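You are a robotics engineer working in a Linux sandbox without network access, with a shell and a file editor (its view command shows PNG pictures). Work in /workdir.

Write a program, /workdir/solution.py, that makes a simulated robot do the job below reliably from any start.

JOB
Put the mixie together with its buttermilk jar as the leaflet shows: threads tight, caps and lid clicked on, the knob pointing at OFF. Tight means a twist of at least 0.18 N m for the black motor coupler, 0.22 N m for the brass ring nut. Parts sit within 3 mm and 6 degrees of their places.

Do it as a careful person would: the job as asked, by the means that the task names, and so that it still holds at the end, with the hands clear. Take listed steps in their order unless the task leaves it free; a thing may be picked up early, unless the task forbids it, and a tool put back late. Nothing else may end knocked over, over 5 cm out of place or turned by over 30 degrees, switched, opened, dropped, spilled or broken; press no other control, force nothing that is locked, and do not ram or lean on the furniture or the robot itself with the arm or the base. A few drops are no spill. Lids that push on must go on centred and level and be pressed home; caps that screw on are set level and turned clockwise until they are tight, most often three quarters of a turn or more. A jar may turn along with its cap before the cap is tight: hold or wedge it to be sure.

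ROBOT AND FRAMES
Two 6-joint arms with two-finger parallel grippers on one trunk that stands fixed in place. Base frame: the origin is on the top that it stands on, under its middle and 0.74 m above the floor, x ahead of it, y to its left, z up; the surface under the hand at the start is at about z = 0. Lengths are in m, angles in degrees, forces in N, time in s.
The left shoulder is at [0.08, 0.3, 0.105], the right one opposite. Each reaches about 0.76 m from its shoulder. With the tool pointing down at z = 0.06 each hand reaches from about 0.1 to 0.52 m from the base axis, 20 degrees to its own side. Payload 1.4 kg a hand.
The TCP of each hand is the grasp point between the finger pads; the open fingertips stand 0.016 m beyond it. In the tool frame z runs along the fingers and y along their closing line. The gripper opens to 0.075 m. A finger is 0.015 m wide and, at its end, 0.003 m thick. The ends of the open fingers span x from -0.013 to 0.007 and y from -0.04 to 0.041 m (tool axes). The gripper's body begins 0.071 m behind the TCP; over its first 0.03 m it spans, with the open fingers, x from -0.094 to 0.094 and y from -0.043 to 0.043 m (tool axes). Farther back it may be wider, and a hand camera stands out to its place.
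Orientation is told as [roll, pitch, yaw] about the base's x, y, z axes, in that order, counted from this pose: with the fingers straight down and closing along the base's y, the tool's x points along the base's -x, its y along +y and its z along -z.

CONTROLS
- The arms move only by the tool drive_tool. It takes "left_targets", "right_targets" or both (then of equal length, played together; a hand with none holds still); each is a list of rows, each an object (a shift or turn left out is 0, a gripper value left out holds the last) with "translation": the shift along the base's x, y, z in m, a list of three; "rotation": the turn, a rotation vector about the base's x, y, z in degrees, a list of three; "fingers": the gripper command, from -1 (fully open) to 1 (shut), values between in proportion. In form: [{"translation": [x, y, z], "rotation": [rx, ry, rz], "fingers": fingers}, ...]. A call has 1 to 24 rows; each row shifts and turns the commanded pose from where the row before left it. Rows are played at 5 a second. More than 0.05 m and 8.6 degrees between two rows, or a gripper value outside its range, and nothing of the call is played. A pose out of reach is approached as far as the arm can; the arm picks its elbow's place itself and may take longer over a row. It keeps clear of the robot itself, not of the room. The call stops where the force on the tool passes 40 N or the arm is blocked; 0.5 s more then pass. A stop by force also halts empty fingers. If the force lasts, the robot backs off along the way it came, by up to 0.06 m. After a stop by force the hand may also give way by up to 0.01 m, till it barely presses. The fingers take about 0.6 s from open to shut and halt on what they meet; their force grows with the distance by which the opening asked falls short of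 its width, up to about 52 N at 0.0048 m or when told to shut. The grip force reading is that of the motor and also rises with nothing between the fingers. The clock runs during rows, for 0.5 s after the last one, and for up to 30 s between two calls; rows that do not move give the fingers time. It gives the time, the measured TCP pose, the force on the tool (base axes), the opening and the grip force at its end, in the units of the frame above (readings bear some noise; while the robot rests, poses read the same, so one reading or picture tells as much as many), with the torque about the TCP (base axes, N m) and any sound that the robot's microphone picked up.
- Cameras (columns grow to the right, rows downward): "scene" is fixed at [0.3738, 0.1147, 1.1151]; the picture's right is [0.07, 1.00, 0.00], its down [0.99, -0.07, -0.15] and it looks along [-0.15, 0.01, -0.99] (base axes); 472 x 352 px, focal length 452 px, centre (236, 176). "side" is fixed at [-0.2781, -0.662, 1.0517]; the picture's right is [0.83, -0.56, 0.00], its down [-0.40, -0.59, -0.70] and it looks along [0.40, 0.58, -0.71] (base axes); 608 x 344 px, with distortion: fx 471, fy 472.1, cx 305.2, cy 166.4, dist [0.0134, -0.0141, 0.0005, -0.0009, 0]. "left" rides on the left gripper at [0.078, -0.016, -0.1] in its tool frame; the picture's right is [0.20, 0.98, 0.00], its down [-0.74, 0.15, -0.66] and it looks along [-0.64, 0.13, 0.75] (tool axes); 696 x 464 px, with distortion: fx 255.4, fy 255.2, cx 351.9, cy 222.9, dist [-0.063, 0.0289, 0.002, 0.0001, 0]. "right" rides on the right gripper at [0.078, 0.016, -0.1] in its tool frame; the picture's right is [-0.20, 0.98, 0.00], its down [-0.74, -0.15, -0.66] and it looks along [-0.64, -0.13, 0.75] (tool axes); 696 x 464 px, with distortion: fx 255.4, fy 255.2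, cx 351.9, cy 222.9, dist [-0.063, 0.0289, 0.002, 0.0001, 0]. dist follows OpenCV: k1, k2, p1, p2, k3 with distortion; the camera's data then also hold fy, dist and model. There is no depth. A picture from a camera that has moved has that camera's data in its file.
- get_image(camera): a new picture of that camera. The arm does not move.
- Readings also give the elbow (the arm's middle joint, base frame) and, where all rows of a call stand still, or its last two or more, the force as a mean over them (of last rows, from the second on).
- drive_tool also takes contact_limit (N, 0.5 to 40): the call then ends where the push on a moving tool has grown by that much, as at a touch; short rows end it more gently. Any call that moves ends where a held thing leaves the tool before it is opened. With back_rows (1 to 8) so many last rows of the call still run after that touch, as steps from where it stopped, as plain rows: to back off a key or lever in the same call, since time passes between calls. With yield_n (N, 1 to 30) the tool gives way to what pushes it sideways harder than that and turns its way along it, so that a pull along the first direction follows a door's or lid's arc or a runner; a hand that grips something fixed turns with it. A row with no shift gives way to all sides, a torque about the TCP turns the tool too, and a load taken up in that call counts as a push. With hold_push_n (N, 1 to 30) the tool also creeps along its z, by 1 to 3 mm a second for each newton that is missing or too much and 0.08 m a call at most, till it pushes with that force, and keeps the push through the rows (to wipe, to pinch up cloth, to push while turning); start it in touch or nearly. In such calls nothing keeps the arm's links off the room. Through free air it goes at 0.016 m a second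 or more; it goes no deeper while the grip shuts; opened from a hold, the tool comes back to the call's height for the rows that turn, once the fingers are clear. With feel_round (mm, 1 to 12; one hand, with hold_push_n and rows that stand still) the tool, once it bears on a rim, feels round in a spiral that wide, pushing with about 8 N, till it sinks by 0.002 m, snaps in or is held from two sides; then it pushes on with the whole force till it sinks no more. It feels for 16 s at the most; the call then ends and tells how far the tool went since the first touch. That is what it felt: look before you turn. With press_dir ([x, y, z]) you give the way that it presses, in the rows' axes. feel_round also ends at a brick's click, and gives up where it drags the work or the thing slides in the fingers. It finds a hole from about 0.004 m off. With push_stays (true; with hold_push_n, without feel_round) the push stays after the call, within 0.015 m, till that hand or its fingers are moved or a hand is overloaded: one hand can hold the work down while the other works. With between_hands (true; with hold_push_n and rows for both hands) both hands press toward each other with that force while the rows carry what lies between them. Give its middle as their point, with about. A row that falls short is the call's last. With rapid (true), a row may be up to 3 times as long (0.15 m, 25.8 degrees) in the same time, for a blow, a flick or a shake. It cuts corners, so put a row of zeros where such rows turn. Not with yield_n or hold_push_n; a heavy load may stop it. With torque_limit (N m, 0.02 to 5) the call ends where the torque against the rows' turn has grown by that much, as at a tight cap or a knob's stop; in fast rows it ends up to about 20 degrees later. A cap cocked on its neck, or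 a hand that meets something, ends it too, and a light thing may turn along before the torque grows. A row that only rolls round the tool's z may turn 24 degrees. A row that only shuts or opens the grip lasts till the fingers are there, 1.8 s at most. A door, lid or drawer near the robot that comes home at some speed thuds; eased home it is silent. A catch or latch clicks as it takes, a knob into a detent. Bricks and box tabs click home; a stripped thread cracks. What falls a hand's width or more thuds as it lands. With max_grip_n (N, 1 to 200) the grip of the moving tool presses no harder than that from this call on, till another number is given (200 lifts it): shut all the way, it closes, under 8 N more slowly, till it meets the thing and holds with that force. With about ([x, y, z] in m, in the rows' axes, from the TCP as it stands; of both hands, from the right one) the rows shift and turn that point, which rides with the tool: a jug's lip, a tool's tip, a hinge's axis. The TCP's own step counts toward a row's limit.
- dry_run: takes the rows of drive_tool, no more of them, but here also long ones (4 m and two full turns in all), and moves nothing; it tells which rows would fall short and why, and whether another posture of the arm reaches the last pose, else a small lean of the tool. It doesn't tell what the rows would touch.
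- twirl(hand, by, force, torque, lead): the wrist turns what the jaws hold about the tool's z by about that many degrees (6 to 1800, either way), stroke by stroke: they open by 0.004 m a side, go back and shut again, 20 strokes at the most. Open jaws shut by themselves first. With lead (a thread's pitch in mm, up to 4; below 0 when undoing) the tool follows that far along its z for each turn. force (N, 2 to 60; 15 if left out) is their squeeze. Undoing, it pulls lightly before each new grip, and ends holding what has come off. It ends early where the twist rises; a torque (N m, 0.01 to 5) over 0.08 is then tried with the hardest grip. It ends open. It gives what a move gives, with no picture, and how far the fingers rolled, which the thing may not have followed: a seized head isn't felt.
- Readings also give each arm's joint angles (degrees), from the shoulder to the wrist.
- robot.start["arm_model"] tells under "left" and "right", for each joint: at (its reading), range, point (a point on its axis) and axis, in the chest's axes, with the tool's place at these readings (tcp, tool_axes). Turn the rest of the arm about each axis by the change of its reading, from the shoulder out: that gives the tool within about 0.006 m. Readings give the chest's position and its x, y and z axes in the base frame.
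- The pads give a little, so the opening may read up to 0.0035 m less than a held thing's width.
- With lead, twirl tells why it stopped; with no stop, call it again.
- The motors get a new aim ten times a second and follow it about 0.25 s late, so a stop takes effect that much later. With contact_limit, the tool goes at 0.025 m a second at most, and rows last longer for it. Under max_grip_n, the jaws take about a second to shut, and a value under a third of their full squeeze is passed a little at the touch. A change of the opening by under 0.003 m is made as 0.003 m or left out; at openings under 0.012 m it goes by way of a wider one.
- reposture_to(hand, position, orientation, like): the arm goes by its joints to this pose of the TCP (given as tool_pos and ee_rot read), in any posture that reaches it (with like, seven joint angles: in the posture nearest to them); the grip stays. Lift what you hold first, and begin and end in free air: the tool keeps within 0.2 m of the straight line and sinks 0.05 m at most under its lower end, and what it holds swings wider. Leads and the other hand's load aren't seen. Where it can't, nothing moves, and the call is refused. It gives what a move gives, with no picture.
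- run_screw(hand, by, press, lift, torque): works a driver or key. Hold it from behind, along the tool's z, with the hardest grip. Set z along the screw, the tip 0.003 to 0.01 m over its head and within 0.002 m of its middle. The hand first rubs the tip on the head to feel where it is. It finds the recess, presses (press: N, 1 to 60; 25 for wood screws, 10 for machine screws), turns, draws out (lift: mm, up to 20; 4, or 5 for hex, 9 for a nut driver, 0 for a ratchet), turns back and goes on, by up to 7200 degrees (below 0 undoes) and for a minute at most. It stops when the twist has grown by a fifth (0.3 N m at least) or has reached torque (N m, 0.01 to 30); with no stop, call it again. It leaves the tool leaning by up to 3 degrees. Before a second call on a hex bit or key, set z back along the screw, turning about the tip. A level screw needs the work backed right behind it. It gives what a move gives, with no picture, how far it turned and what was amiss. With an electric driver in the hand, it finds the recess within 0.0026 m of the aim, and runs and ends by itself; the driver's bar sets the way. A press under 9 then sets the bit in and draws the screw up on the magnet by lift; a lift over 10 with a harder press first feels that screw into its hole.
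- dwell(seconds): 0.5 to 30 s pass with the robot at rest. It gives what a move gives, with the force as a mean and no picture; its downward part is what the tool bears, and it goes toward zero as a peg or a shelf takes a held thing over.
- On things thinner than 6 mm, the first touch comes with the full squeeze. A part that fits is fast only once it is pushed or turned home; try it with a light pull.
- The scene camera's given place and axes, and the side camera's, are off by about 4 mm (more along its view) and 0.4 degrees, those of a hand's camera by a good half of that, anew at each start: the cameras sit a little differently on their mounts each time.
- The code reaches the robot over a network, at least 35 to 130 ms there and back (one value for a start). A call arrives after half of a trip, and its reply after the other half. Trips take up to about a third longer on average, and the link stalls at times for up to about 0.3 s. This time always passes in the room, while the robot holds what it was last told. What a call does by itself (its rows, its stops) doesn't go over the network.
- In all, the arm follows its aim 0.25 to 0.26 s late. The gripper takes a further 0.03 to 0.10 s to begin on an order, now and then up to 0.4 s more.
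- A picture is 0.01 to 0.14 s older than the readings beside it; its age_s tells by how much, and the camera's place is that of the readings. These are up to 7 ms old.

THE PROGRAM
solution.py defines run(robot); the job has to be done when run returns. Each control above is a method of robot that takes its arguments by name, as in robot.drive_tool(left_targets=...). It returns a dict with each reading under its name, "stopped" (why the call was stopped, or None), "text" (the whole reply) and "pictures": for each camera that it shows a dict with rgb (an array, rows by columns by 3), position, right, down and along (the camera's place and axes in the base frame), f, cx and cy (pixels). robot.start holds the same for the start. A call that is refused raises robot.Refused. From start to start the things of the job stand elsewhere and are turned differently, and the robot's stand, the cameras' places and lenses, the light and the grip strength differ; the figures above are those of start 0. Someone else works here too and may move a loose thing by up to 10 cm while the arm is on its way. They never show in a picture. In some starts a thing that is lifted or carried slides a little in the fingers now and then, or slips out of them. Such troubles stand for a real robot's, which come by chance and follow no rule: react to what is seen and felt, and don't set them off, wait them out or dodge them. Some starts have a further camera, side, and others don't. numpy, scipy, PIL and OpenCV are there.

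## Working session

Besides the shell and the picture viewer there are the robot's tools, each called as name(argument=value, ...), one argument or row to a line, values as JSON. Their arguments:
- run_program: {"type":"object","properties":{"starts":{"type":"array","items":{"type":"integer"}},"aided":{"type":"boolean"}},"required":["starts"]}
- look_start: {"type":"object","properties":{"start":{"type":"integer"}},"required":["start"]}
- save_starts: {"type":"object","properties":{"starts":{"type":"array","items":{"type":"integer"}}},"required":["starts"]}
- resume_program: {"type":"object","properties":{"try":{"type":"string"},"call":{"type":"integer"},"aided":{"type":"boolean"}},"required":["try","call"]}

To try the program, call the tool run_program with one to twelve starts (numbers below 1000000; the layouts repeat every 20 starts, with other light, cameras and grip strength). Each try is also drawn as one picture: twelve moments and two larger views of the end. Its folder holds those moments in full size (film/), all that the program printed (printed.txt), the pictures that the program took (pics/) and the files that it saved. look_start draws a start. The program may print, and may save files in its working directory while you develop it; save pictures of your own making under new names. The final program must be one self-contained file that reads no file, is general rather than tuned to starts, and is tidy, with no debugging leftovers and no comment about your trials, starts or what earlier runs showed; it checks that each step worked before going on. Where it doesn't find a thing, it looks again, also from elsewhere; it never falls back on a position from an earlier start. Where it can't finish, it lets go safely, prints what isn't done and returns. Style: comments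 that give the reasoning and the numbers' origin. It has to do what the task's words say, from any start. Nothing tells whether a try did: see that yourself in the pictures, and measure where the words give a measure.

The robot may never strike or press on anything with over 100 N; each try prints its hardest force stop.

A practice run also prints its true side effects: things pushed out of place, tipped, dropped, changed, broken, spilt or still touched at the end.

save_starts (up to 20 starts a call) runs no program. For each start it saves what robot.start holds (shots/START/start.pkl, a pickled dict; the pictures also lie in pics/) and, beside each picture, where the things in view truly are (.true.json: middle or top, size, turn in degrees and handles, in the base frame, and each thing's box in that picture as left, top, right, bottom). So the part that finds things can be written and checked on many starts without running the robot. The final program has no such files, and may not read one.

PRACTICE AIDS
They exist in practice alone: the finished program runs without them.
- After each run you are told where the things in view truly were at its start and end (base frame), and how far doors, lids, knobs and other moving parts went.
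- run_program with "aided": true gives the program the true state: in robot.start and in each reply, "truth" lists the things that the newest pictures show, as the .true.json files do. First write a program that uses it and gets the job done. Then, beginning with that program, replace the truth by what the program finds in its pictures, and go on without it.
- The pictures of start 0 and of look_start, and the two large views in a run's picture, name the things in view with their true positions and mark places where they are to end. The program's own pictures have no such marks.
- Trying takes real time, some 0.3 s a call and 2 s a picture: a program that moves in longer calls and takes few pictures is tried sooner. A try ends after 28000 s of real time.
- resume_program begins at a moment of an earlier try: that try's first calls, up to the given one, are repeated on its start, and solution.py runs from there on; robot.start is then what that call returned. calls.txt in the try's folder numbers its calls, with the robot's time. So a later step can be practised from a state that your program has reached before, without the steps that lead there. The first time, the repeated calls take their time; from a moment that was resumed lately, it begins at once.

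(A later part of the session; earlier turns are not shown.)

```bash
cd /workdir; cat src/p7_job.py
```

```text
# ---------------------------------------------------------------- the job

class Step:
    """One picture of the leaflet. Lengths are given in mm.

    base, seat: the part that this one is centred on, and its place in that part's frame.
    entry: how far over its seat it first meets its guide; clear: from where up it is free of everything.
    width, depth: the size between the pads, and how far over the part's bottom the fingers end.
    squeeze: grip force in N. repeat: the turn after which it looks the same again (0: any).
    """

    def __init__(self, base, seat, entry, clear, width, depth, squeeze, repeat=0, leans=range(8, 37, 4)):
        self.base, self.squeeze, self.repeat, self.leans = base, squeeze, repeat, leans
        self.seat = (np.array(seat) if np.ndim(seat) else seat * Z) * MM
        self.entry, self.clear, self.width, self.depth = np.array([entry, clear, width, depth]) * MM


STEPS = {
    'shield': Step('motor', 100, 17, 17, 37.8, 1.5, 20),
    'coupler': Step('motor', 108, 9, 9, 32, 6, 25),
    'spindle': Step('motor', 119, 8, 8, 8, 24, 30),
    'foot': Step('motor', 100, 54, 94, 28.4, 47, 50, 120),
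    'seal': Step('foot', 44, 21, 51, 51.8, 0, 40),
    'jar': Step('foot', 49, 16, 46, 3, 48, 50, 360),
    'nut': Step('foot', 52, 13, 65, 43.6, 4, 25, leans=[16]),
    'spacer': Step('spindle', 46, 30, 52, 20, 1.5, 20, leans=range(18, 30, 2)),
    'whipper': Step('spindle', 54, 22, 44, 17.6, 5, 25, leans=range(18, 30, 2)),
    'cap': Step('spindle', 66, 10, 32, 21.6, 5, 40, leans=range(20, 32, 2)),
    'lid': Step('jar', 62, 6, 6, 33, 17, 50),
    'stopper': Step('lid', 19.5, 8, 8, 31.8, 9.5, 40),
    'knob': Step('motor', (KNOB_X, 0, PANEL_Z), 11, 11, 36, 5, 40, 360),
}
JAR_SLOPE = 9.5  # degrees by which the jar's wall widens upward


def tool_yaw(pose):
    return heading(pose.R[:, 1]) - 90


class Missing(Failed):
    def __init__(self, name):
        super().__init__(f'the {name} is not where it was')
        self.name = name


class Job(Bench):
    # ---- finding things

    def outlooks(self):
        """Postures from which the hands' cameras overlook the table, 30 mm over the highest loose thing."""
        for arm, side in ((self.left, 1), (self.right, -1)):
            for x, y, yaw in ((0.38, 0.42, 0), (0.23, 0.44, 0), (0.25, 0.27, -45), (0.37, 0.16, 0), (0.24, 0.1, 0)):
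                yield arm, self.reachable(arm, hand_at(np.array([x, side * y, 0.15]), side * yaw, 0))

    def look_from(self, arm, q, names):
        self.make_way(arm, arm.model(q)[0])
        self.travel(arm, q, None if arm.held else FULL_GAP)
        self.pictures, self.agreement = [self.snap(arm)], {}
        found = self.scan(self.pictures[0], names)
        self.refit(names[0])
        return found

    def survey(self):
        for arm in self.arms:
            self.hoist(arm, arm.pose(), [0.15 - arm.tip()[2]])
        for arm, q in self.outlooks():
            self.look_from(arm, q, list(SHAPES))

    def find(self, name):
        """Seek a part that is not where it was: in the last pictures, then from elsewhere."""
        dbg('FIND', name)
        if any(self.scan(picture, [name]) for picture in self.pictures):
            self.refit(name)
            return
        last = self.parts[name].pose().p if name in self.parts else np.zeros(3)
        for arm, q in sorted(self.outlooks(), key=lambda view: np.linalg.norm(view[0].nominal(view[1]).p - last)):
            if self.clearance(arm, q, self.posts(), []) > ROOM / 2 and self.look_from(arm, q, [name]):
                return
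        raise Failed(f'the {name} is nowhere to be seen')

    def watch(self, arms, name):
        """Look at a part and make sure that it is where it is taken to be."""
        if self.look(arms, name).get(name, 0) < 0.3:
            raise Missing(name)

    # ---- where a part goes

    def seat(self, name, grip, yaw=None):
        """The part's final pose, turned as its symmetry allows so that the tool heads toward `yaw`."""
        step, motor = STEPS[name], self.parts['motor'].pose()
        p = self.parts[step.base].pose()(step.seat)
        spin = wrap((self.left.bearing(p) if yaw is None else yaw) - tool_yaw(motor @ grip))
        if step.repeat:
            spin = step.repeat * round(spin / step.repeat)
        return Pose(motor.R @ turn(Z, spin), p)

    def grips(self, name, yaw, lean):
        """Tool poses in the part's frame."""
        # A leaning fingertip dips by its 6 mm half width.
        grip = hand_at(Z * (STEPS[name].depth + (1 + 6 * np.sin(np.radians(lean))) * MM), yaw, lean)
        if name != 'jar':
            return [grip]
        ahead, aside = turn(Z, yaw)[:, :2].T
        return [grip.turned(turn(ahead, -s * JAR_SLOPE), grip(TIP)).shifted(s * 55.5 * MM * aside) for s in (1, -1)]

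    def plan(self, arm, name, goals, leans):
        """The easiest grip with which `arm` reaches the part and the tool poses `goals(grip)`."""
        pose, posts = self.parts[name].pose(), self.posts([name])
        gap = STEPS[name].width + 16 * MM
        best, found = np.inf, None
        for extra, lean in enumerate(leans):
            for off in sorted(range(-105, 106, 15), key=abs):
                for grip in self.grips(name, arm.bearing(pose.p) + off - heading(pose.R[:, 0]), lean):
                    ends = goals(grip)
                    cost = extra + (off / 60) ** 2 + (wrap(tool_yaw(ends[0]) - arm.bearing(ends[0].p)) / 25) ** 2
                    qs = []
                    for target in ends + [(pose @ grip).shifted(0.04 * Z), pose @ grip] if cost < best else []:
                        qs.append(arm.reach(target))
                        if qs[-1] is None or arm.beyond(qs[-1]) > -np.radians(2):
                            break
                    else:
                        if qs:
                            free = self.clearance(arm, qs[-1], posts, [], table=False, gap=gap)
                            cost += max(15 * MM - free, 0) / (3 * MM)
                            if free > 0 and cost < best:
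                                best, found = cost, grip
        return found

    def reachable(self, arm, target):
        """Joint readings for `target`, leaning the tool outward about its tip as far as is needed."""
        axis = turn(Z, arm.bearing(target.p))[:, 1]
        for extra in range(0, 45, 2):
            q = arm.reach(target.turned(turn(axis, -extra), target(TIP)))
            if q is not None:
                return q
        raise Failed(f'a pose is out of the {arm.side} arm\'s reach')

    def hoist(self, arm, pose, rises, **options):
        """Move straight up or down through these heights over `pose`."""
        return self.slide(arm, [arm.model(self.reachable(arm, pose.shifted(r * Z)))[0] for r in rises], **options)

    # ---- taking and setting down

    def clasp(self, arm, name, squeeze):
        self.drive(arm, [], gap=0, still=5, max_grip_n=squeeze)
        if abs(arm.gap - STEPS[name].width + 2 * MM) > 5 * MM:
            raise Failed(f'the fingers do not close on the {name}')
        part = arm.held = self.parts[name]
        arm.held_gap = arm.gap
        part.attach(arm)
        # The pads centre the part and stand it square between them.
        part.loosen(spread([0.4, 2, 0.3], [2, 0.7, 2]))
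        if name != 'jar':
            up = part.local.R[:, 2]
            square = Pose(swing(up, up * [1, 0, 1]) @ part.local.R, part.local.p * [1, 0, 1])
            part.expect(square, spread([99, 0.3, 99], [0.5, 99, 5]))

    def take(self, arm, name, grip):
        step, part = STEPS[name], self.parts[name]
        top = size_of(name)[1] - step.depth
        self.travel(arm, self.reachable(arm, (part.pose() @ grip).shifted((top + 0.03) * Z)), step.width + 16 * MM)
        self.watch([arm], name)
        self.hoist(arm, part.pose() @ grip, [top + 5 * MM])
        self.watch([arm], name)
        self.settle(arm, (part.pose() @ grip).shifted(4 * MM * Z), 3 * MM)
        self.watch([arm], name)
        self.settle(arm, part.pose() @ grip, 0.8 * MM)
        self.clasp(arm, name, step.squeeze)
        self.hoist(arm, arm.pose(), [0.01, 0.02, 0.04])
        self.watch([arm], name)

    def release(self, arm, name, rise, opening=12 * MM):
        part = self.parts[name]
        part.attach(None)
        part.loosen(spread([0.7, 0.7, 1], 1.5))
        arm.held = None
        self.slide(arm, [arm.pose()], gap=STEPS[name].width + opening, still=4)
        self.hoist(arm, arm.pose(), np.linspace(0, rise, int(rise / 0.008) + 2)[1:])

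    # ---- fitting

    def goal(self, name, rise=0.0, yaw=None):
        grip = self.parts[name].local.inv()
        return (self.seat(name, grip, yaw) @ grip).shifted(rise * Z)

    def miss(self, name):
        return self.parts[name].pose().p - self.seat(name, Pose()).p

    def present(self, name, yaw=None):
        """Bring the held part right over its guide."""
        step, arm = STEPS[name], self.left
        self.travel(arm, self.reachable(arm, self.goal(name, step.clear + 0.025, yaw)))
        self.stand_by(name)
        self.watch(self.arms, name)
        self.hoist(arm, self.goal(name, 0, yaw), np.arange(step.entry + 0.008, step.clear + 0.02, 0.008)[::-1])
        self.watch(self.arms, name)
        for _ in range(4):
            self.settle(arm, self.goal(name, step.entry + 4 * MM, yaw), 0.5 * MM, self.parts[name].local.p)
            self.watch(self.arms, name)
            dbg('miss', self.miss(name) * 1e3)
            if np.hypot(*self.miss(name)[:2]) < 0.6 * MM:
                break

    def bear(self, name, rises, forces, **options):
        """Go through these heights over the seat while the held part exerts these forces."""
        arm, point = self.left, self.parts[name].local.p
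        return self.drive(arm, [arm.aim(self.goal(name, rise), force, point) for rise, force in zip(rises, forces)],
                          **options)

    def lower(self, name, floor, most):
        """Feel the part down its guide: where it sticks, rock it and push harder, up to `most` N."""
        arm, push, stuck = self.left, 0.0, 0
        for _ in range(30):
            rise = self.miss(name)[2]
            aim = max(rise - 8 * MM, floor - 4 * MM)
            r = self.bear(name, np.linspace(rise, aim, 4)[1:], [-push * Z] * 3)
            now = self.miss(name)[2]
            dbg('lower', self.miss(name) * 1e3, push, arm.force, {k: v for k, v in r.items() if 'sound' in k})
            if now < floor + 0.8 * MM - 0.07 * MM * push:
                break
            if now > rise - 2.5 * MM:
                stuck += 1
                if push >= most and stuck > 2:
                    break
                if stuck <= 2:
                    star = ring_of(1.5 * stuck, -4, 6)[[0, 3, 1, 4, 2, 5]]
                    self.bear(name, [now] * 7, [*star, -4 * Z], step=25 * MM)
                push = min(most, push + 4 * (self.miss(name)[2] > now - 2.5 * MM))
        self.bear(name, [self.miss(name)[2]] * 2, [-push / 2 * Z, 0 * Z])
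        return self.miss(name)[2] < floor + 2 * MM

    def swing_range(self, name):
        """How far the tool can turn to either side of its bearing with the part on its thread."""
        arm, step = self.left, STEPS[name]
        middle = arm.bearing(self.seat(name, Pose()).p)
        for half in range(56, 15, -8):
            if all(arm.reach(self.goal(name, 5 * MM, middle + s * half)) is not None for s in (1, -1)):
                break
        return middle + half, middle - half

    def screw(self, name):
        arm, step, part = self.left, STEPS[name], self.parts[name]
        first, last = self.swing_range(name)
        lean = angle_between(arm.pose().R[:, 2], -Z)

        def along(a, b, by=8):
            base = Pose(None, self.seat(name, Pose()).p + self.miss(name)[2] * Z)
            return [base @ self.grips(name, yaw, lean)[0] for yaw in np.linspace(a, b, int(abs(b - a) / by) + 2)[1:]]

        part.attach(None)
        arm.held = None
        for _ in range(40):
            way = along(tool_yaw(arm.pose()), last)
            r = self.drive(arm, [arm.aim(pose, -3 * Z) for pose in way], still=0, torque_limit=0.25)
            dbg('stroke', tool_yaw(arm.pose()) - last, arm.torque * 10, r['stopped'])
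            if r['stopped'] or arm.torque[2] > 0.25:
                for pose in along(tool_yaw(arm.pose()), last - 6, 4):
                    self.drive(arm, [arm.aim(pose, -2 * Z)], still=0, max_grip_n=45)
                    dbg('tighten', arm.torque * 10, tool_yaw(arm.pose()) - tool_yaw(pose))
                    if arm.torque[2] > 0.55:
                        return
            self.slide(arm, [arm.pose()], gap=step.width + 5 * MM, still=2)
            self.slide(arm, along(tool_yaw(arm.pose()), first))
            part.loosen(spread([0.1, 0.1, 0.7], 0.3))
            self.watch(self.arms, name)
            self.drive(arm, [], gap=0, still=2, max_grip_n=step.squeeze)

    def stand_by(self, name):
        """The right hand watches the work from the side."""
        step = STEPS[name]
        target = self.seat(name, Pose()).p + max(step.entry, step.depth) * Z
        yaw = self.left.bearing(target)
        others = [self.reachable(self.left, hand_at(target + rise * Z, yaw + off, 16))
                  for rise, off in ((0, -56), (0, 0), (0, 56), (0.08, 0))]
        steep = name in ('nut', 'spacer', 'whipper', 'cap')
        eye = target + turn(Z, yaw - 90) @ ([0.11, 0, 0.17] if steep else [0.17, 0, 0.1])
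        self.travel(self.right, self.viewpoint(self.right, target, eye, others))
        dbg('eye', (self.right.camera.pose().p - target) * 1e3, (eye - target) * 1e3)

    def make_way(self, arm, target):
        other = self.other(arm)
        qs = np.array([self.reachable(arm, target.shifted(rise * Z)) for rise in (0, 0.1)])
        if self.clearance(arm, qs, self.posts()[:1], table=False).min() < 2 * ROOM:
            side = np.sign(other.points[0][1])
            self.travel(other, hand_at(np.array([0.25, side * 0.52, 0.2]), side * 50, 20))

    def relay(self, name):
        """The right hand brings a far part within the left one's reach."""
        arm = self.right
        spot = self.spot

        def goals(grip):
            pose = Pose(turn(Z, arm.bearing(spot) - tool_yaw(grip)), spot) @ grip
            return [pose, pose.shifted(0.04 * Z)]

        grip = self.plan(arm, name, goals, range(8, 40, 4))
        self.make_way(arm, self.parts[name].pose() @ grip)
        self.make_way(arm, goals(grip)[0])
        self.take(arm, name, grip)
        goal = goals(self.parts[name].local.inv())[0]
        self.travel(arm, goal.shifted(0.035 * Z))
        self.watch([arm], name)
        self.hoist(arm, goals(self.parts[name].local.inv())[0], [0.02, 0.01, 0.005, 0, -0.003, -0.005])
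        self.release(arm, name, 0.03 + size_of(name)[1])
        self.watch([arm], name)

    def fetch(self, name):
        step = STEPS[name]

        def goals(grip):
            seated = self.seat(name, grip) @ grip
            return [seated, seated.shifted((step.entry + 4 * MM) * Z)]

        grip = self.plan(self.left, name, goals, step.leans)
        if grip is None:
            self.relay(name)
            grip = self.plan(self.left, name, goals, step.leans)
        dbg('grip', name, tool_yaw(grip), angle_between(grip.R[:, 2], -Z))
        self.make_way(self.left, self.parts[name].pose() @ grip)
        self.take(self.left, name, grip)

    def mount(self, name):
        step = STEPS[name]
        checkpoint(self, name)
        if not self.left.held:
            self.fetch(name)
            checkpoint(self, name + ' held')
        self.present(name)
        checkpoint(self, name + ' over')
        ok = self.lower(name, {'coupler': 4, 'nut': 4, 'cap': -4, 'lid': -3, 'stopper': -4, 'knob': -4}.get(name, 0) * MM,
                        26 if name in ('seal', 'cap', 'lid', 'stopper', 'knob') else 4 if name in ('nut', 'coupler') else 12)
        self.watch(self.arms, name)
        checkpoint(self, name + ' down ' + str(ok))
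        if name in ('coupler', 'nut'):
            self.screw(name)
        self.release(self.left, name, max(step.clear, size_of(name)[1]) - step.depth + 0.03,
                     5 * MM if name == 'nut' else 10 * MM)
        self.watch(self.arms, name)
```

```bash
cd /workdir; cat dev/harness.py dev/e5.py dev/build.sh dev/lg dev/lgs dev/ov.py; ls runs/016_start9
```

```text
# ======== DEV HARNESS
import pickle, time, zlib, base64, os, traceback, sys, io
np.set_printoptions(suppress=True, linewidth=200, precision=1)
FULL = {'mixie motor':'motor','grey drip shield':'shield','jar spindle':'spindle','black jar foot':'foot','red seal':'seal','steel mixie jar':'jar','orange spacer':'spacer','wavy whipper':'whipper','black motor coupler':'coupler','brass ring nut':'nut','blue spindle cap':'cap','white jar lid':'lid','red lid stopper':'stopper','speed knob':'knob'}
def true_pose(t):
    n=FULL[t['name']]; R=turn(Z,t['yaw']+90)
    off={'motor':[.03,0,0],'foot':[-.0027,0,0],'jar':[0,.0213,0]}.get(n,[0,0,0])
    return Pose(R,np.r_[t['centre'][:2],t['foot_top_z'][0]]+R@off)
STD=('mean force','time','tool_pos','ee_rot','wrist_force','ft_torque','finger_gap','grip_force','joint angles','elbow','chest','joints allow')
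class Spy:
    def __init__(s,r): s.r=r; s.start=r.start; s.Refused=r.Refused; s.n=0; s.truth={}; s.note(r.start); s.f=open('calls.log','w'); s.t=0
    def note(s,o):
        for t in o.get('truth') or []:
            if t['name'] in FULL: s.truth[FULL[t['name']]]=t
    def __getattr__(s,name):
        def f(**kw):
            o=getattr(s.r,name)(**kw); s.n+=1; s.note(o)
            if name=='get_image': s.last=o['pictures'][kw['camera']]; s.f.write(f"{s.n} image {kw['camera']}\n"); return o
            h=kw.get('hand') or ('right' if 'right_targets' in kw else 'left'); rows=kw.get(h+'_targets',[]); s.t=o.get('time',s.t)
            tr=sum((np.array(r.get('translation',[0,0,0])) for r in rows),np.zeros(3))*1e3; ro=sum((np.array(r.get('rotation',[0,0,0])) for r in rows),np.zeros(3))
            ex=' | '.join(l for l in o['text'].split('\n') if not any(k in l.split(':')[0] for k in STD))
            s.line=f"{s.n} t{o.get('time')} {name[:5]} {h[0]} n{len(rows)} {tr} {ro} { {k:v for k,v in kw.items() if 'targets' not in k} or ''} {[round(r['fingers'],2) for r in rows if 'fingers' in r] or ''} -> {np.array(o.get(h+'_tool_pos',0))*1e3} {o.get(h+'_ee_rot')} F{o.get(h+'_wrist_force')} T{o.get(h+'_ft_torque')} g{o.get(h+'_finger_gap',0)*1e3:.1f}/{o.get(h+'_grip_force')} {ex}"
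            s.line=' '.join(s.line.split()).replace('[ ','[').replace(' ]',']').replace(', ',' ')
            s.f.write(s.line+'\n'); s.f.flush()
            return o
        return f
_print=print
def print(*a):
    t=' '.join(' '.join(str(x) for x in a).split(' ')); _print(t)
    if SPY: SPY.f.write('## '+t+'\n'); SPY.f.flush()
def dbg(*a):
    if SPY: SPY.f.write('#  '+' '.join(' '.join(str(x) for x in a).split())+'\n'); SPY.f.flush()
    else: _print(*a)
SPY=None
class _P(pickle.Pickler):
    def persistent_id(s,o):
        if isinstance(o,type) and globals().get(o.__name__) is o and o.__module__==__name__: return o.__name__
        if isinstance(o,Spy): return 'SPY'
        if isinstance(o,Picture): return 'NONE'
NONE=None
class _U(pickle.Unpickler):
    def persistent_load(s,k): return globals()[k]
def dumps(o):
    f=io.BytesIO(); _P(f).dump(o); return zlib.compress(f.getvalue(),1)
def loads(b): return _U(io.BytesIO(zlib.decompress(b))).load()
def tilt(p): return np.degrees(p.R[:2,2])
def show(b,n):
    p=b.parts[n].pose(); s=f'{n} {p.p*1e3} tilt{tilt(p)} yaw {heading(p.R[:,0]):.1f}'
    if 'motor' in b.parts and n!='motor' and p.p[2]>.035: s+=f" rel {(b.parts['motor'].pose().inv()@p).p*1e3}"
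    t=SPY.truth.get(n) if SPY else None
    if t: s+=f" TRUE {true_pose(t).p*1e3} top {t['foot_top_z'][1]*1e3:.0f} tilt {t['tilt']} yaw {wrap(t['yaw']+90)}"
    return s
_snap=Bench.snap
def snap(s,arm):
    p=_snap(s,arm); d=dict(SPY.last); d['rgb']=cv2.imencode('.png',d['rgb'])[1].tobytes(); p.raw=(arm.side,d); return p
Bench.snap=snap
_fit=Belief.fit
def fit(s,pictures,bodies,solids,*a,**k):
    if not SPY or s is not BENCH.belief: return _fit(s,pictures,bodies,solids,*a,**k)
    pre=dumps(BENCH); t=time.process_time(); before=[b.pose() for b in bodies]
    r=_fit(s,pictures,bodies,solids,*a,**k)
    with open('looks.pkl','ab') as f: pickle.dump(dict(n=SPY.n,pre=pre,pics=[p.raw for p in pictures],names=[b.name for b in bodies],truth=dict(SPY.truth)),f)
    dbg('look',SPY.n,f'{time.process_time()-t:.1f}s',' '.join(f'{n[:4]}:{v:.2f}' for n,v in r.items()),'|',show(BENCH,bodies[0].name) if bodies else '')
    return r
Belief.fit=fit
def checkpoint(b,tag):
    open(f'state_{SPY.n}.bin','wb').write(dumps((b,SPY.truth,SPY.n))); dbg('CHECKPOINT',tag,SPY.n,'t',SPY.t,'real',round(time.time()-T0))
def begin(robot,cls):
    global SPY,BENCH,T0
    T0=time.time(); SPY=Spy(robot)
    if STATE:
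        BENCH,tr,SPY.n=loads(base64.b64decode(STATE)); SPY.truth={**tr,**SPY.truth}; BENCH.__class__=cls; refresh(BENCH); BENCH.pictures=[]; BENCH.agreement={}
    else: BENCH=cls(SPY)
    return BENCH
def _add(b,n,pose,sd): b.parts[n]=Body(b.belief,n,SHAPES[n],None,pose,sd)
Bench.add=_add
def run(robot):
    try: main(robot)
    except Exception as e: dbg(' < '.join(f'{f.name}:{f.lineno}' for f in traceback.extract_tb(e.__traceback__)[::-1])); print('EXC',repr(e))
    print('real',round(time.time()-T0),'cpu',round(time.process_time()))
def refresh(b):
    for n,p in b.parts.items(): p.shapes=[s if isinstance(s,tuple) else (s,Pose()) for s in SHAPES[n]]
def main(robot):
    b=begin(robot,Job); L,R=b.arms
    if not STATE: b.survey()
    b.spot=np.array([.242,-.065,.004])
    for n in list(STEPS)[6:]:
        for _ in range(3):
            try: b.mount(n); break
            except Missing as e:
                if L.held or R.held: raise
                b.find(e.name)
    checkpoint(b,'end')
#!/bin/bash
# usage: build.sh exp.py [state.bin]
cd /workdir; LC_ALL=C; cat src/p*.py dev/harness.py > dev/sol.py
(cat dev/sol.py $1; if [ -n "$2" ]; then echo "STATE='$(base64 -w0 $2)'"; else echo "STATE=None"; fi) > solution.py
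python3 -c "import solution"
#!/bin/bash
# lg RUN [from] [to] [width] : comment lines only unless A=1
f=$(ls -d /workdir/runs/$1* | head -1)/calls.log
awk -v a=${2:-0} -v b=${3:-99999} -v all=${A:-0} '/^[0-9]/{n=$1} n>=a&&n<=b&&$2!="image"&&(all||/^#/)' $f | sed -E 's/ (left|right)_mean force: \[[^]]*\]( \|)?//g; s/ fing:[0-9.]*//' | cut -c1-${4:-250}
#!/bin/bash
/workdir/dev/lg "$@" | sed -E 's/ [0-9.]*s / /; s/^#  //; s/\| [a-z]* \[[^]]*\] (.* rel)/| \1/; s/\. / /g; s/\.\]/]/g; s/\[ /[/g; s/ \{\}//'
"""ov.py RUN n[,n..] [name] [half_mm] [mode]: crops of saved looks, raw + overlay after refit. mode: r raw only, p prior only"""
import sys,glob; sys.path.insert(0,'/workdir/dev')
import sol; from sol import *
def looks(run):
    f=open(sorted(glob.glob(f'/workdir/runs/{run}*'))[0]+'/looks.pkl','rb')
    while True:
        try: yield pickle.load(f)
        except EOFError: return
def restore(e,fresh=True):
    b=loads(e['pre']); pics=[]
    for side,d in e['pics']:
        d=dict(d); d['rgb']=cv2.imdecode(np.frombuffer(d['rgb'],np.uint8),1); a=getattr(b,side); pics.append(Picture(d,a.camera,a.fingers))
    if fresh: refresh(b)
    return b,pics
def crop(b,p,centre,half,bodies,size=400):
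    cam=p.camera.pose(); q=cam.inv()(centre); uv=p.project(q); h=half*p.focal[0]/max(q[2],.03); k=size/2/h
    up=p.project(cam.inv()(centre+.002*Z))-uv; a=np.arctan2(up[0],-up[1]); Rm=k*np.array([[np.cos(a),np.sin(a)],[-np.sin(a),np.cos(a)]])
    M=np.c_[Rm,size/2-Rm@uv]; im=cv2.warpAffine(p.rgb,M,(size,size),flags=cv2.INTER_CUBIC)
    im=(255*np.clip(im/max(np.percentile(im,99.5),1),0,1)**.7).astype(np.uint8); o=im.copy()
    for t in b.belief.outlines(p,bodies+p.fingers,b.solids()) if bodies else []:
        d,w=t.measure(2)
        for x,ok in zip(t.uv@Rm.T+M[:,2],(w>.5)&(np.abs(d)<1)): cv2.circle(o,tuple((x*8).astype(int).tolist()),8,(0,255,0) if ok else (255,0,255),-1,cv2.LINE_AA,3)
    return im,o
def sheet(t,cols=4):
    t=t+[np.zeros_like(t[0])]*(-len(t)%cols if len(t)>cols else 0)
    cv2.imwrite('/workdir/pics/o.png',np.vstack([np.hstack(t[i:i+cols]) for i in range(0,len(t),cols)])[...,::-1])
if __name__=='__main__':
    a=sys.argv+['']*4; ns=[int(x) for x in a[2].split(',')]; tiles=[]
    for e in looks(a[1]):
        if e['n'] in ns:
            b,pics=restore(e); bodies=[b.parts[n] for n in e['names']]; name=a[3] or e['names'][0]
            if 'p' not in a[5]: r=b.belief.fit(pics,bodies,b.solids()); print(e['n'],{k:round(v,2) for k,v in r.items()},show(b,name))
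            for p in pics:
                if 'L' in a[5] and p is not pics[0] or 'R' in a[5] and p is not pics[-1]: continue
                c=crop(b,p,b.parts[name].pose()(Z*b.parts[name].shapes[0][0].rz[:,1].max()*(.9 if name=='motor' else .5)),float(a[4] or 40)*MM,bodies,350); tiles+=c[:1] if 'r' in a[5] else c[1:] if 'o' in a[5] else c
    sheet(tiles)
calls.log
calls.txt
film
film.png
looks.pkl
pics
printed.txt
solution.py
state_485.bin
state_489.bin
state_501.bin
state_516.bin
state_526.bin
state_594.bin
state_606.bin
state_619.bin
```

View /workdir/start0/pics/000_scene.png

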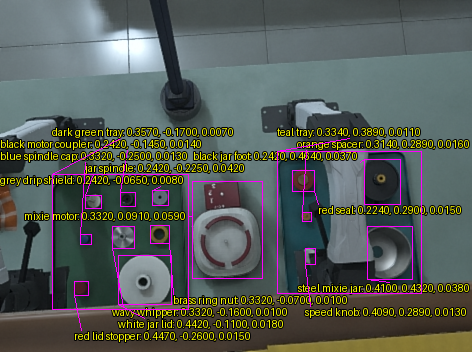

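```bash
cd /workdir; python3 dev/ov.py 016 619,627 spacer 45; A=1 dev/lg 016 583 596 230; tail -30 runs/016_start9/printed.txt | cut -c1-200
```

```text
619 {'spacer': 0.82, 'motor': 0.72, 'spindle': 0.54, 'foot': 0.57, 'jar': 0.44, 'nut': 0.82, 'knob': 0.9, 'finger': 0.89} spacer [308.2 108.6 198.2] tilt[0.1 0.1] yaw -35.4 rel [  0.5  -1.1 198.2]
627 {'motor': 0.72, 'spindle': 0.43, 'foot': 0.42, 'jar': 0.46, 'knob': 0.92, 'finger': 0.83, 'nut': 0.85} spacer [307.7 109.  166.1] tilt[-0.5  0.6] yaw -35.2 rel [  0.   -0.7 166.2]
583 t861.2 drive l n16 [-3.2 -1.8 0.8] [-1.7 3.9 111.3] -> [304.4 104.5 175.7] [-2.0 -17.0 17.3] F[-0.4 1.6 -1.7] T[-0.02 -0.05 0.0] g48.1/0.1
#  look 585 0.5s moto:0.74 spin:0.44 foot:0.53 jar:0.30 spac:0.84 lid:0.66 nut:0.87 whip:0.77 | nut [307.9 108.9 153.1] tilt[-0.5 0.3] yaw 25.4 rel [ 0.2 -0.7 153.1] TRUE [307. 109. 152.] top 163 tilt 0 yaw 58.0
586 t863.3 drive l n2 [0. 0. 0.] [0. 0. 0.] {'max_grip_n': 25} [1.0] -> [304.2 104.9 175.7] [-1.9 -16.9 17.3] F[-0.3 0.7 -0.7] T[0.02 0.04 0.04] g42.5/22.6
587 t866.9 drive l n14 [2.8 6.4 -6.4] [0.5 -0.2 -111.5] {'torque_limit': 0.25} -> [305.8 108.3 175.5] [-0.6 -18.2 -25.9] F[-0.4 -0.3 0.2] T[0.04 0.0 0.0] g42.2/23.4 stopped in row 7 (left hand): the torque grew by the amount asked
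#  stroke 68.83582301733493 [0.4 0. 0. ] stopped in row 7 (left hand): the torque grew by the amount asked; the commanded pose is now the measured one
588 t868.2 drive l n1 [-4.6 -2.6 -1.9] [0.5 0.9 -4.3] {'max_grip_n': 45} -> [304.3 106.6 175.3] [-0.6 -17.9 -28.2] F[-1.0 2.3 0.1] T[-0.16 -0.09 0.27] g41.8/46.4
#  tighten [-1.6 -0.9 2.7] 1.8003919122072176
589 t869.1 drive l n1 [0.2 0.2 0.] [0. -0.1 -3.9] {'max_grip_n': 45} -> [304.3 106.7 175.3] [-0.5 -17.9 -30.8] F[-1.3 1.3 -0.2] T[-0.15 -0.05 0.53] g41.8/46.3
#  tighten [-1.5 -0.5 5.3] 3.143212168296138
590 t869.9 drive l n1 [0.2 0.2 0.] [0. -0.1 -3.9] {'max_grip_n': 45} -> [304.2 106.8 175.4] [-0.4 -17.9 -33.3] F[1.6 -1.3 2.1] T[-0.1 0.07 0.74] g41.8/46.8
#  tighten [-1. 0.7 7.4] 4.593929751169824
591 t871.6 drive l n5 [1.8 -2.7 3.7] [-0.8 -1. 4.6] [-0.3] -> [303.4 104.7 175.9] [-0.4 -18.1 -33.6] F[0.4 0.0 0.5] T[0.02 0.06 -0.02] g48.8/0.1
592 t875.2 drive l n14 [-1. 0.2 90.6] [-3.7 -4.8 -0.1] -> [302.3 103.6 264.3] [-1.0 -23.5 -33.7] F[0.2 -0.8 -0.4] T[-0.01 0.01 0.03] g48.8/0.0
#  look 594 0.3s nut:0.84 moto:0.79 spin:0.47 foot:0.64 jar:0.41 | nut [307.9 109.3 152.5] tilt[ 0.1 -0.1] yaw 25.4 rel [ 0.2 -0.3 152.5] TRUE [307. 109. 152.] top 163 tilt 0 yaw 14.0
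#  CHECKPOINT spacer 594 t 875.2 real 508
#  grip spacer -2.512850574734969 17.999999999999986
595 t880.5 drive l n19 [6.4 208.4 -199.] [-1.4 5.2 35.6] [0.04] -> [307.8 311.7 68.3] [0.4 -18.6 0.6] F[1.5 -1.8 0.7] T[0.02 0.01 0.04] g35.5/0.1
#  look 596 0.1s spac:0.88 knob:0.90 | spacer [312.3 311.1 12.1] tilt[-0. -0.] yaw 5.0 TRUE [313. 311. 12.] top 20 tilt 0 yaw 5.0
EXC Missing('the spacer is not where it was')
real 576 cpu 17
```

View /workdir/pics/o.png

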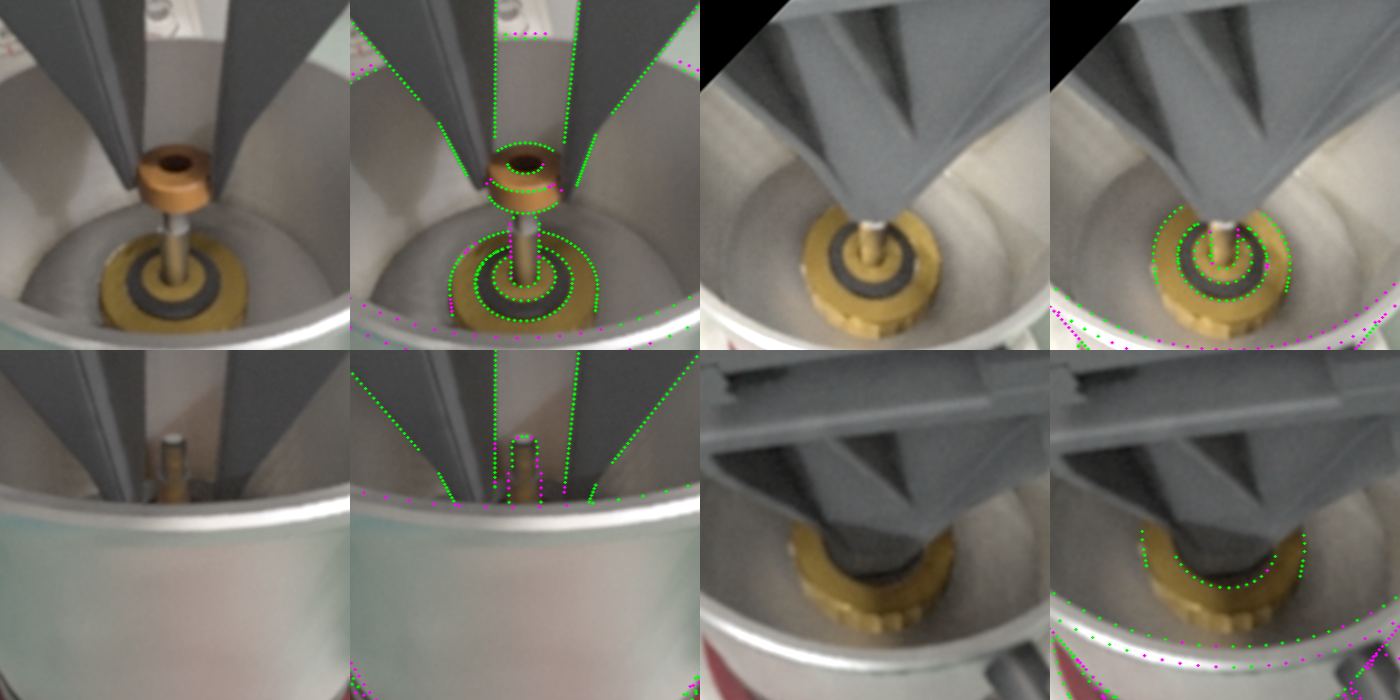

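```bash
cd /workdir; sed -i 's/if self.look(arms, name).get(name, 0) < 0.3:/if self.look(arms, name).get(name, 1) < 0.3:/' src/p7_job.py
sed -i 's/list(STEPS)\[6:\]/list(STEPS)[7:]/' dev/e5.py
dev/build.sh dev/e5.py runs/016_start9/state_619.bin
```

```text
(no output)
```

resume_program(
  try="016_start9",
  call=619,
  aided=true,
)

```text
start 9: the program ran to its end; ended at 1079 s after 100 calls; force stops 0; side effects: mx tip is still touched; picture: runs/017_start9/film.png
truly, at the start (base frame, m): mixie motor middle [0.277, 0.11, 0.059], turned -92.0 degrees; grey drip shield middle [0.242, -0.065, 0.008], turned -90.0 degrees; jar spindle middle [0.242, -0.225, 0.042], turned -90.0 degrees; black jar foot middle [0.227, 0.48, 0.037], turned -85.0 degrees; red seal middle [0.223, 0.304, 0.015], turned -85.0 degrees; steel mixie jar middle [0.396, 0.462, 0.038], turned -85.0 degrees; orange spacer middle [0.313, 0.311, 0.016], turned -85.0 degrees; wavy whipper middle [0.332, -0.16, 0.01], turned -90.0 degrees; black motor coupler middle [0.242, -0.145, 0.014], turned -90.0 degrees; brass ring nut middle [0.332, -0.07, 0.01], turned -90.0 degrees; blue spindle cap middle [0.332, -0.25, 0.013], turned -90.0 degrees; white jar lid middle [0.442, -0.11, 0.018], turned -90.0 degrees; red lid stopper middle [0.447, -0.26, 0.015], turned -90.0 degrees; speed knob middle [0.408, 0.318, 0.013], turned -85.0 degrees; teal tray middle [0.325, 0.412, 0.011], turned -85.0 degrees; dark green tray middle [0.357, -0.17, 0.007], turned -90.0 degrees
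truly, at the end (base frame, m): mixie motor middle [0.277, 0.11, 0.059], turned -92.0 degrees; black jar foot middle [0.307, 0.108, 0.133], turned 149.0 degrees; steel mixie jar middle [0.307, 0.088, 0.182], turned -91.0 degrees; orange spacer middle [0.308, 0.109, 0.169], turned -123.0 degrees; wavy whipper middle [0.308, 0.109, 0.179], turned -65.0 degrees; blue spindle cap middle [0.268, -0.039, 0.048], turned -56.0 degrees; white jar lid middle [0.442, -0.11, 0.018], turned -90.0 degrees; red lid stopper middle [0.447, -0.26, 0.015], turned -90.0 degrees; speed knob middle [0.407, 0.318, 0.013], turned -85.0 degrees; dark green tray middle [0.357, -0.17, 0.007], turned -90.0 degrees; dishcloth middle [0.156, -0.497, 0.019], its own corners [[0.114, -0.474, 0.001], [0.111, -0.553, 0.007], [0.253, -0.544, 0.002], [0.3, -0.422, 0.001]], 27% lying open; mixie leaflet middle [0.65, 0.123, 0.133], turned -90.0 degrees
EXC Missing('the cap is not where it was')
real 315 cpu 15
```

```bash
cd /workdir; dev/lgs 017 | grep -v '^settle' | cut -c1-200
```

```text
CHECKPOINT spacer 619 t 0 real 0
eye [-71.3 -100.2 166.5] [-67.1 -87.1 170 ]
look 623 spac:0.81 moto:0.76 spin:0.51 foot:0.61 jar:0.46 nut:0.88 | tilt[-1.6 1.4] yaw -35.4 rel [-0.4 -0.1 242 ] TRUE [307 109 241] top 249 tilt 2 yaw -36.0
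look 626 spac:0.81 moto:0.71 spin:0.60 foot:0.55 jar:0.48 nut:0.89 knob:0.90 | tilt[0.5 -0.3] yaw -35.4 rel [-0.4 -0.2 200.6] TRUE [307 109 200] top 208 tilt 0 yaw -36.0
look 630 spac:0.83 moto:0.73 spin:0.55 foot:0.56 jar:0.48 nut:0.87 knob:0.90 | tilt[0.3 0.1] yaw -35.6 rel [0.1 -1.3 198.4] TRUE [307 108 198] top 206 tilt 0 yaw -36.0
miss [-0.3 -0.4 33.6]
CHECKPOINT spacer over 630 t 922.9 real 21
lower [-1 0.4 25.7] 0.0 [1.6 -0.7 2.1]
lower [-0.4 -0 16.9] 0.0 [2 -0.9 1.8]
lower [-0.3 0.2 8.5] 0.0 [0.8 -1.4 1.5]
lower [-0.1 0.2 1 ] 0.0 [1.4 -1.6 0.9]
lower [-0.2 -0 0.8] 0.0 [1.3 -0.7 3.9]
lower [0.2 0.1 -0.1] 4.0 [0.6 -2 7.6]
look 640 moto:0.72 spin:0.44 foot:0.44 jar:0.42 knob:0.91 nut:0.89 | tilt[-0.6 0.5] yaw -35.8 rel [0.8 -1.1 165.9] TRUE [308 108 165] top 173 tilt 0 yaw -36.0
CHECKPOINT spacer down True 640 t 937.4 real 78
look 644 spac:0.76 moto:0.76 spin:0.51 foot:0.46 jar:0.49 nut:0.84 | tilt[-0.8 0.8] yaw -35.8 rel [0.4 -0.9 166.2] TRUE [307 108 165] top 173 tilt 0 yaw -36.0
CHECKPOINT whipper 644 t 943.3 real 86
grip whipper -59.39319410862351 19.999999999999993
look 648 whip:0.76 cap:0.56 lid:0.74 stop:0.69 | whipper [332.1 -160.2 4.1] tilt[-0 -0] yaw 0.0 TRUE [332 -160 4] top 16 tilt 0 yaw 0.0
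look 650 whip:0.63 cap:0.46 lid:0.69 stop:0.81 | whipper [332.1 -160.2 4.2] tilt[-0 -0] yaw 0.0 TRUE [332 -160 4] top 16 tilt 0 yaw 0.0
look 653 whip:0.62 cap:0.43 lid:0.71 stop:0.80 | whipper [332.1 -160.2 4.2] tilt[0 -0] yaw 0.0 TRUE [332 -160 4] top 16 tilt 0 yaw 0.0
look 661 whip:0.71 cap:0.60 lid:0.73 | tilt[0.5 0.1] yaw 0.8 rel [33.2 -269.2 44.3] TRUE [332 -161 44] top 56 tilt 0 yaw 0.0
CHECKPOINT whipper held 661 t 976.0 real 126
eye [-69.4 -105.8 167.7] [-67.1 -87.1 170 ]
look 666 whip:0.53 moto:0.79 spin:0.53 foot:0.48 jar:0.48 spac:0.75 nut:0.84 | tilt[-1 0.8] yaw 22.3 rel [2.7 -0.9 237.1] TRUE [310 108 235] top 250 tilt 2 yaw 22.0
look 669 whip:0.65 moto:0.74 foot:0.42 jar:0.50 spac:0.48 nut:0.85 knob:0.83 | tilt[0.9 -0.6] yaw 22.3 rel [-0.3 0.3 198.6] TRUE [307 110 198] top 210 tilt 0 yaw 22.0
look 673 whip:0.64 moto:0.73 foot:0.49 jar:0.49 spac:0.46 nut:0.78 knob:0.85 | tilt[0.1 -0 ] yaw 22.3 rel [0.7 -0.6 198.8] TRUE [308 109 198] top 211 tilt 1 yaw 22.0
miss [0.3 0.2 26.1]
CHECKPOINT whipper over 673 t 995.8 real 162
lower [0 -0.1 18.3] 0.0 [1.6 -1 1.5]
lower [-0.2 0.3 9.9] 0.0 [1.3 -0.8 1.7]
lower [-0.7 -0.3 1.8] 0.0 [1.8 -0.7 -0.5]
lower [-0.2 -0.4 0.3] 0.0 [0.3 -1 2.4]
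look 680 whip:0.46 moto:0.74 spin:0.72 foot:0.45 jar:0.50 knob:0.90 | tilt[-0.4 0.4] yaw 22.3 rel [-0.1 -1 173.4] TRUE [307 108 173] top 185 tilt 0 yaw 23.0
CHECKPOINT whipper down True 680 t 1004.6 real 197
look 684 whip:0.62 moto:0.75 spin:0.45 foot:0.38 jar:0.51 | tilt[-0.3 0.8] yaw 22.3 rel [-0.1 -1 173.6] TRUE [307 108 173] top 185 tilt 0 yaw 23.0
CHECKPOINT cap 684 t 1010.0 real 207
look 688 cap:0.67 lid:0.77 stop:0.77 | cap [331.8 -250 3.5] tilt[-0 0] yaw 0.0 TRUE [332 -250 4] top 21 tilt 0 yaw 0.0
look 690 cap:0.62 lid:0.76 stop:0.71 | cap [331.7 -250 3.5] tilt[-0 0] yaw 0.0 TRUE [332 -250 4] top 21 tilt 0 yaw 0.0
look 692 cap:0.62 lid:0.77 stop:0.75 | cap [331.7 -250 3.5] tilt[-0 0] yaw 0.0 TRUE [332 -250 4] top 21 tilt 0 yaw 0.0
look 697 cap:0.41 lid:0.76 stop:0.78 | tilt[0.2 0.1] yaw -0.0 rel [36.1 -359.1 38.1] TRUE [332 -251 39] top 56 tilt 0 yaw 0.0
look 699 cap:0.40 moto:0.52 lid:0.81 | tilt[0.1 0.4] yaw 41.5 rel [-60.2 -179.3 37.6] TRUE [242 -67 39] top 56 tilt 0 yaw 41.0
look 703 cap:0.30 moto:0.60 lid:0.79 | cap [257.7 -47.8 16.6] tilt[-4.8 -4.8] yaw 41.2 TRUE [267 -40 4] top 21 tilt 0 yaw 34.0
grip cap -101.6217126307214 19.999999999999993
look 708 cap:0.07 moto:0.44 jar:0.03 lid:0.71 | cap [257.7 -47.8 16.6] tilt[-4.8 -4.8] yaw 41.2 TRUE [267 -40 4] top 21 tilt 0 yaw 34.0
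FIND cap
sight cap 0.83 [266 -39.4 3.7] 0
adopt cap
look 708 cap:0.64 moto:0.51 jar:0.08 lid:0.72 | cap [265.5 -38.9 4.2] tilt[-0 0] yaw 0.0 TRUE [267 -40 4] top 21 tilt 0 yaw 34.0
CHECKPOINT cap 708 t 1064.3 real 296
grip cap -28.76521921397928 19.999999999999993
look 710 cap:0.57 moto:0.63 foot:0.35 lid:0.74 | cap [266.3 -39.7 2.9] tilt[-0.1 0.1] yaw 0.0 TRUE [267 -40 4] top 21 tilt 0 yaw 34.0
look 712 cap:0.50 moto:0.72 lid:0.74 | cap [266.4 -39.7 2.7] tilt[-0.1 0.1] yaw 0.0 TRUE [267 -40 4] top 21 tilt 0 yaw 34.0
look 714 cap:0.49 moto:0.69 lid:0.75 | cap [266.4 -39.6 2.7] tilt[-0.1 0.1] yaw 0.0 TRUE [267 -40 4] top 21 tilt 0 yaw 34.0
look 719 cap:0.25 moto:0.50 foot:0.70 lid:0.70 | tilt[-0.3 -0.2] yaw 0.1 rel [-35.3 -149.6 37.6] TRUE [268 -39 39] top 57 tilt 0 yaw 34.0
watch:1224 < take:1310 < fetch:1460 < mount:1466 < main:1569 < run:1558
## EXC Missing('the cap is not where it was')
## real 315 cpu 15
```

```bash
cd /workdir; A=1 dev/lg 017 694 706 330; python3 dev/ov.py 017 692,699,703,719 cap 30
```

```text
694 t1031.7 drive r n6 [-0. 0.2 -1.4] [0.1 0. 0.] -> [329.9 -248.7 24.5] [0.9 -9.2 7.9] F[0.3 0.9 1.1] T[0.0 0.04 -0.01] g38.1/0.0
#  settle [0.1 0.1 0.9] [0.1 0. 0. ]
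695 t1033.9 drive r n5 [0. 0. 0.] [0. 0. 0.] {'max_grip_n': 40} [1.0] -> [330.1 -249. 24.1] [0.9 -9.3 8.1] F[0.0 1.2 0.1] T[0.0 0.05 0.04] g20.7/36.0
696 t1035.6 drive r n5 [0.7 -0.4 39.7] [-0.1 -0.3 0.2] -> [330.2 -249.4 59.7] [0.9 -9.1 8.1] F[-0.8 0.6 -0.3] T[0.03 -0.04 0.01] g20.7/36.3
#  look 697 0.1s cap:0.41 lid:0.76 stop:0.78 | cap [ 331.6 -250.6 38.6] tilt[0.2 0.1] yaw -0.0 rel [ 36.1 -359.1 38.1] TRUE [ 332. -251. 39.] top 56 tilt 0 yaw 0.0
698 t1039.2 drive r n11 [-93.7 188.4 -2.4] [-0.7 0.8 41.7] -> [236.3 -62.8 60.3] [1.2 -9.2 49.8] F[-0.9 -0.5 -1.0] T[0.01 0.01 -0.02] g20.7/36.4
#  look 699 0.1s cap:0.40 moto:0.52 lid:0.81 | cap [241.4 -67.7 37.9] tilt[0.1 0.4] yaw 41.5 rel [ -60.2 -179.3 37.6] TRUE [242. -67. 39.] top 56 tilt 0 yaw 41.0
700 t1041.8 drive r n8 [-0.4 0.3 -39.5] [0. -0.1 0.1] -> [251.4 -45.6 38.8] [1.5 -15.3 49.4] F[-0.3 -1.7 3.5] T[0.14 -0.15 0.02] g20.7/35.9 the right forearm leant on something up to 12 N
701 t1043.4 drive r n5 [14.9 14.7 17.7] [4.5 -3.7 -0.4] [0.1] -> [252.7 -45. 39.7] [1.4 -15.7 49.2] F[0.4 -0.4 0.5] T[-0.01 -0.01 0.0] g33.7/0.1 the right forearm leant on something up to 9 N
702 t1045.7 drive r n8 [1.9 0.2 48.3] [0.3 -0.4 -0.3] -> [253.2 -46. 83.7] [1.3 -15.4 49.2] F[-0.2 0.5 -1.0] T[-0.01 -0.04 0.02] g33.7/0.1
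#  look 703 0.2s cap:0.30 moto:0.60 lid:0.79 | cap [257.7 -47.8 16.6] tilt[-4.8 -4.8] yaw 41.2 TRUE [267. -40. 4.] top 21 tilt 0 yaw 34.0
#  grip cap -101.6217126307214 19.999999999999993
704 t1051.8 drive r n24 [9.6 -463.8 127.4] [-8.5 -7.9 -98.4] -> [263.6 -509. 212.4] [1.6 -22.1 -48.8] F[-1.1 0.7 -3.7] T[-0.04 -0.04 -0.1] g33.7/0.0
705 t1053.1 drive r n3 [-15.4 -12. 2.1] [0.2 0.6 -3.6] -> [248.5 -521.4 216.2] [0.9 -21.9 -51.9] F[-0.8 1.6 -0.7] T[-0.03 -0.06 -0.02] g33.7/0.1
706 t1058.8 drive l n24 [183.2 -366.4 123.8] [8.9 -33. -64.3] [-0.0] -> [430. 154.4 336.2] [2.2 -56.5 -16.9] F[1.7 1.0 1.1] T[0.07 0.08 -0.09] g37.4/0.1
692 {'cap': 0.62, 'lid': 0.77, 'stopper': 0.75, 'finger': 0.77} cap [ 331.7 -250.     3.5] tilt[-0.  0.] yaw 0.0
699 {'cap': 0.4, 'motor': 0.52, 'lid': 0.81, 'finger': 0.74} cap [241.4 -67.7  37.9] tilt[0.1 0.4] yaw 41.5 rel [ -60.2 -179.3   37.6]
703 {'cap': 0.3, 'motor': 0.6, 'lid': 0.79, 'finger': 0.82} cap [257.7 -47.8  16.6] tilt[-4.8 -4.8] yaw 41.2
719 {'cap': 0.25, 'motor': 0.5, 'foot': 0.7, 'lid': 0.7, 'finger': 0.81} cap [267.1 -38.9  38.1] tilt[-0.3 -0.2] yaw 0.1 rel [ -35.3 -149.6   37.6]
```

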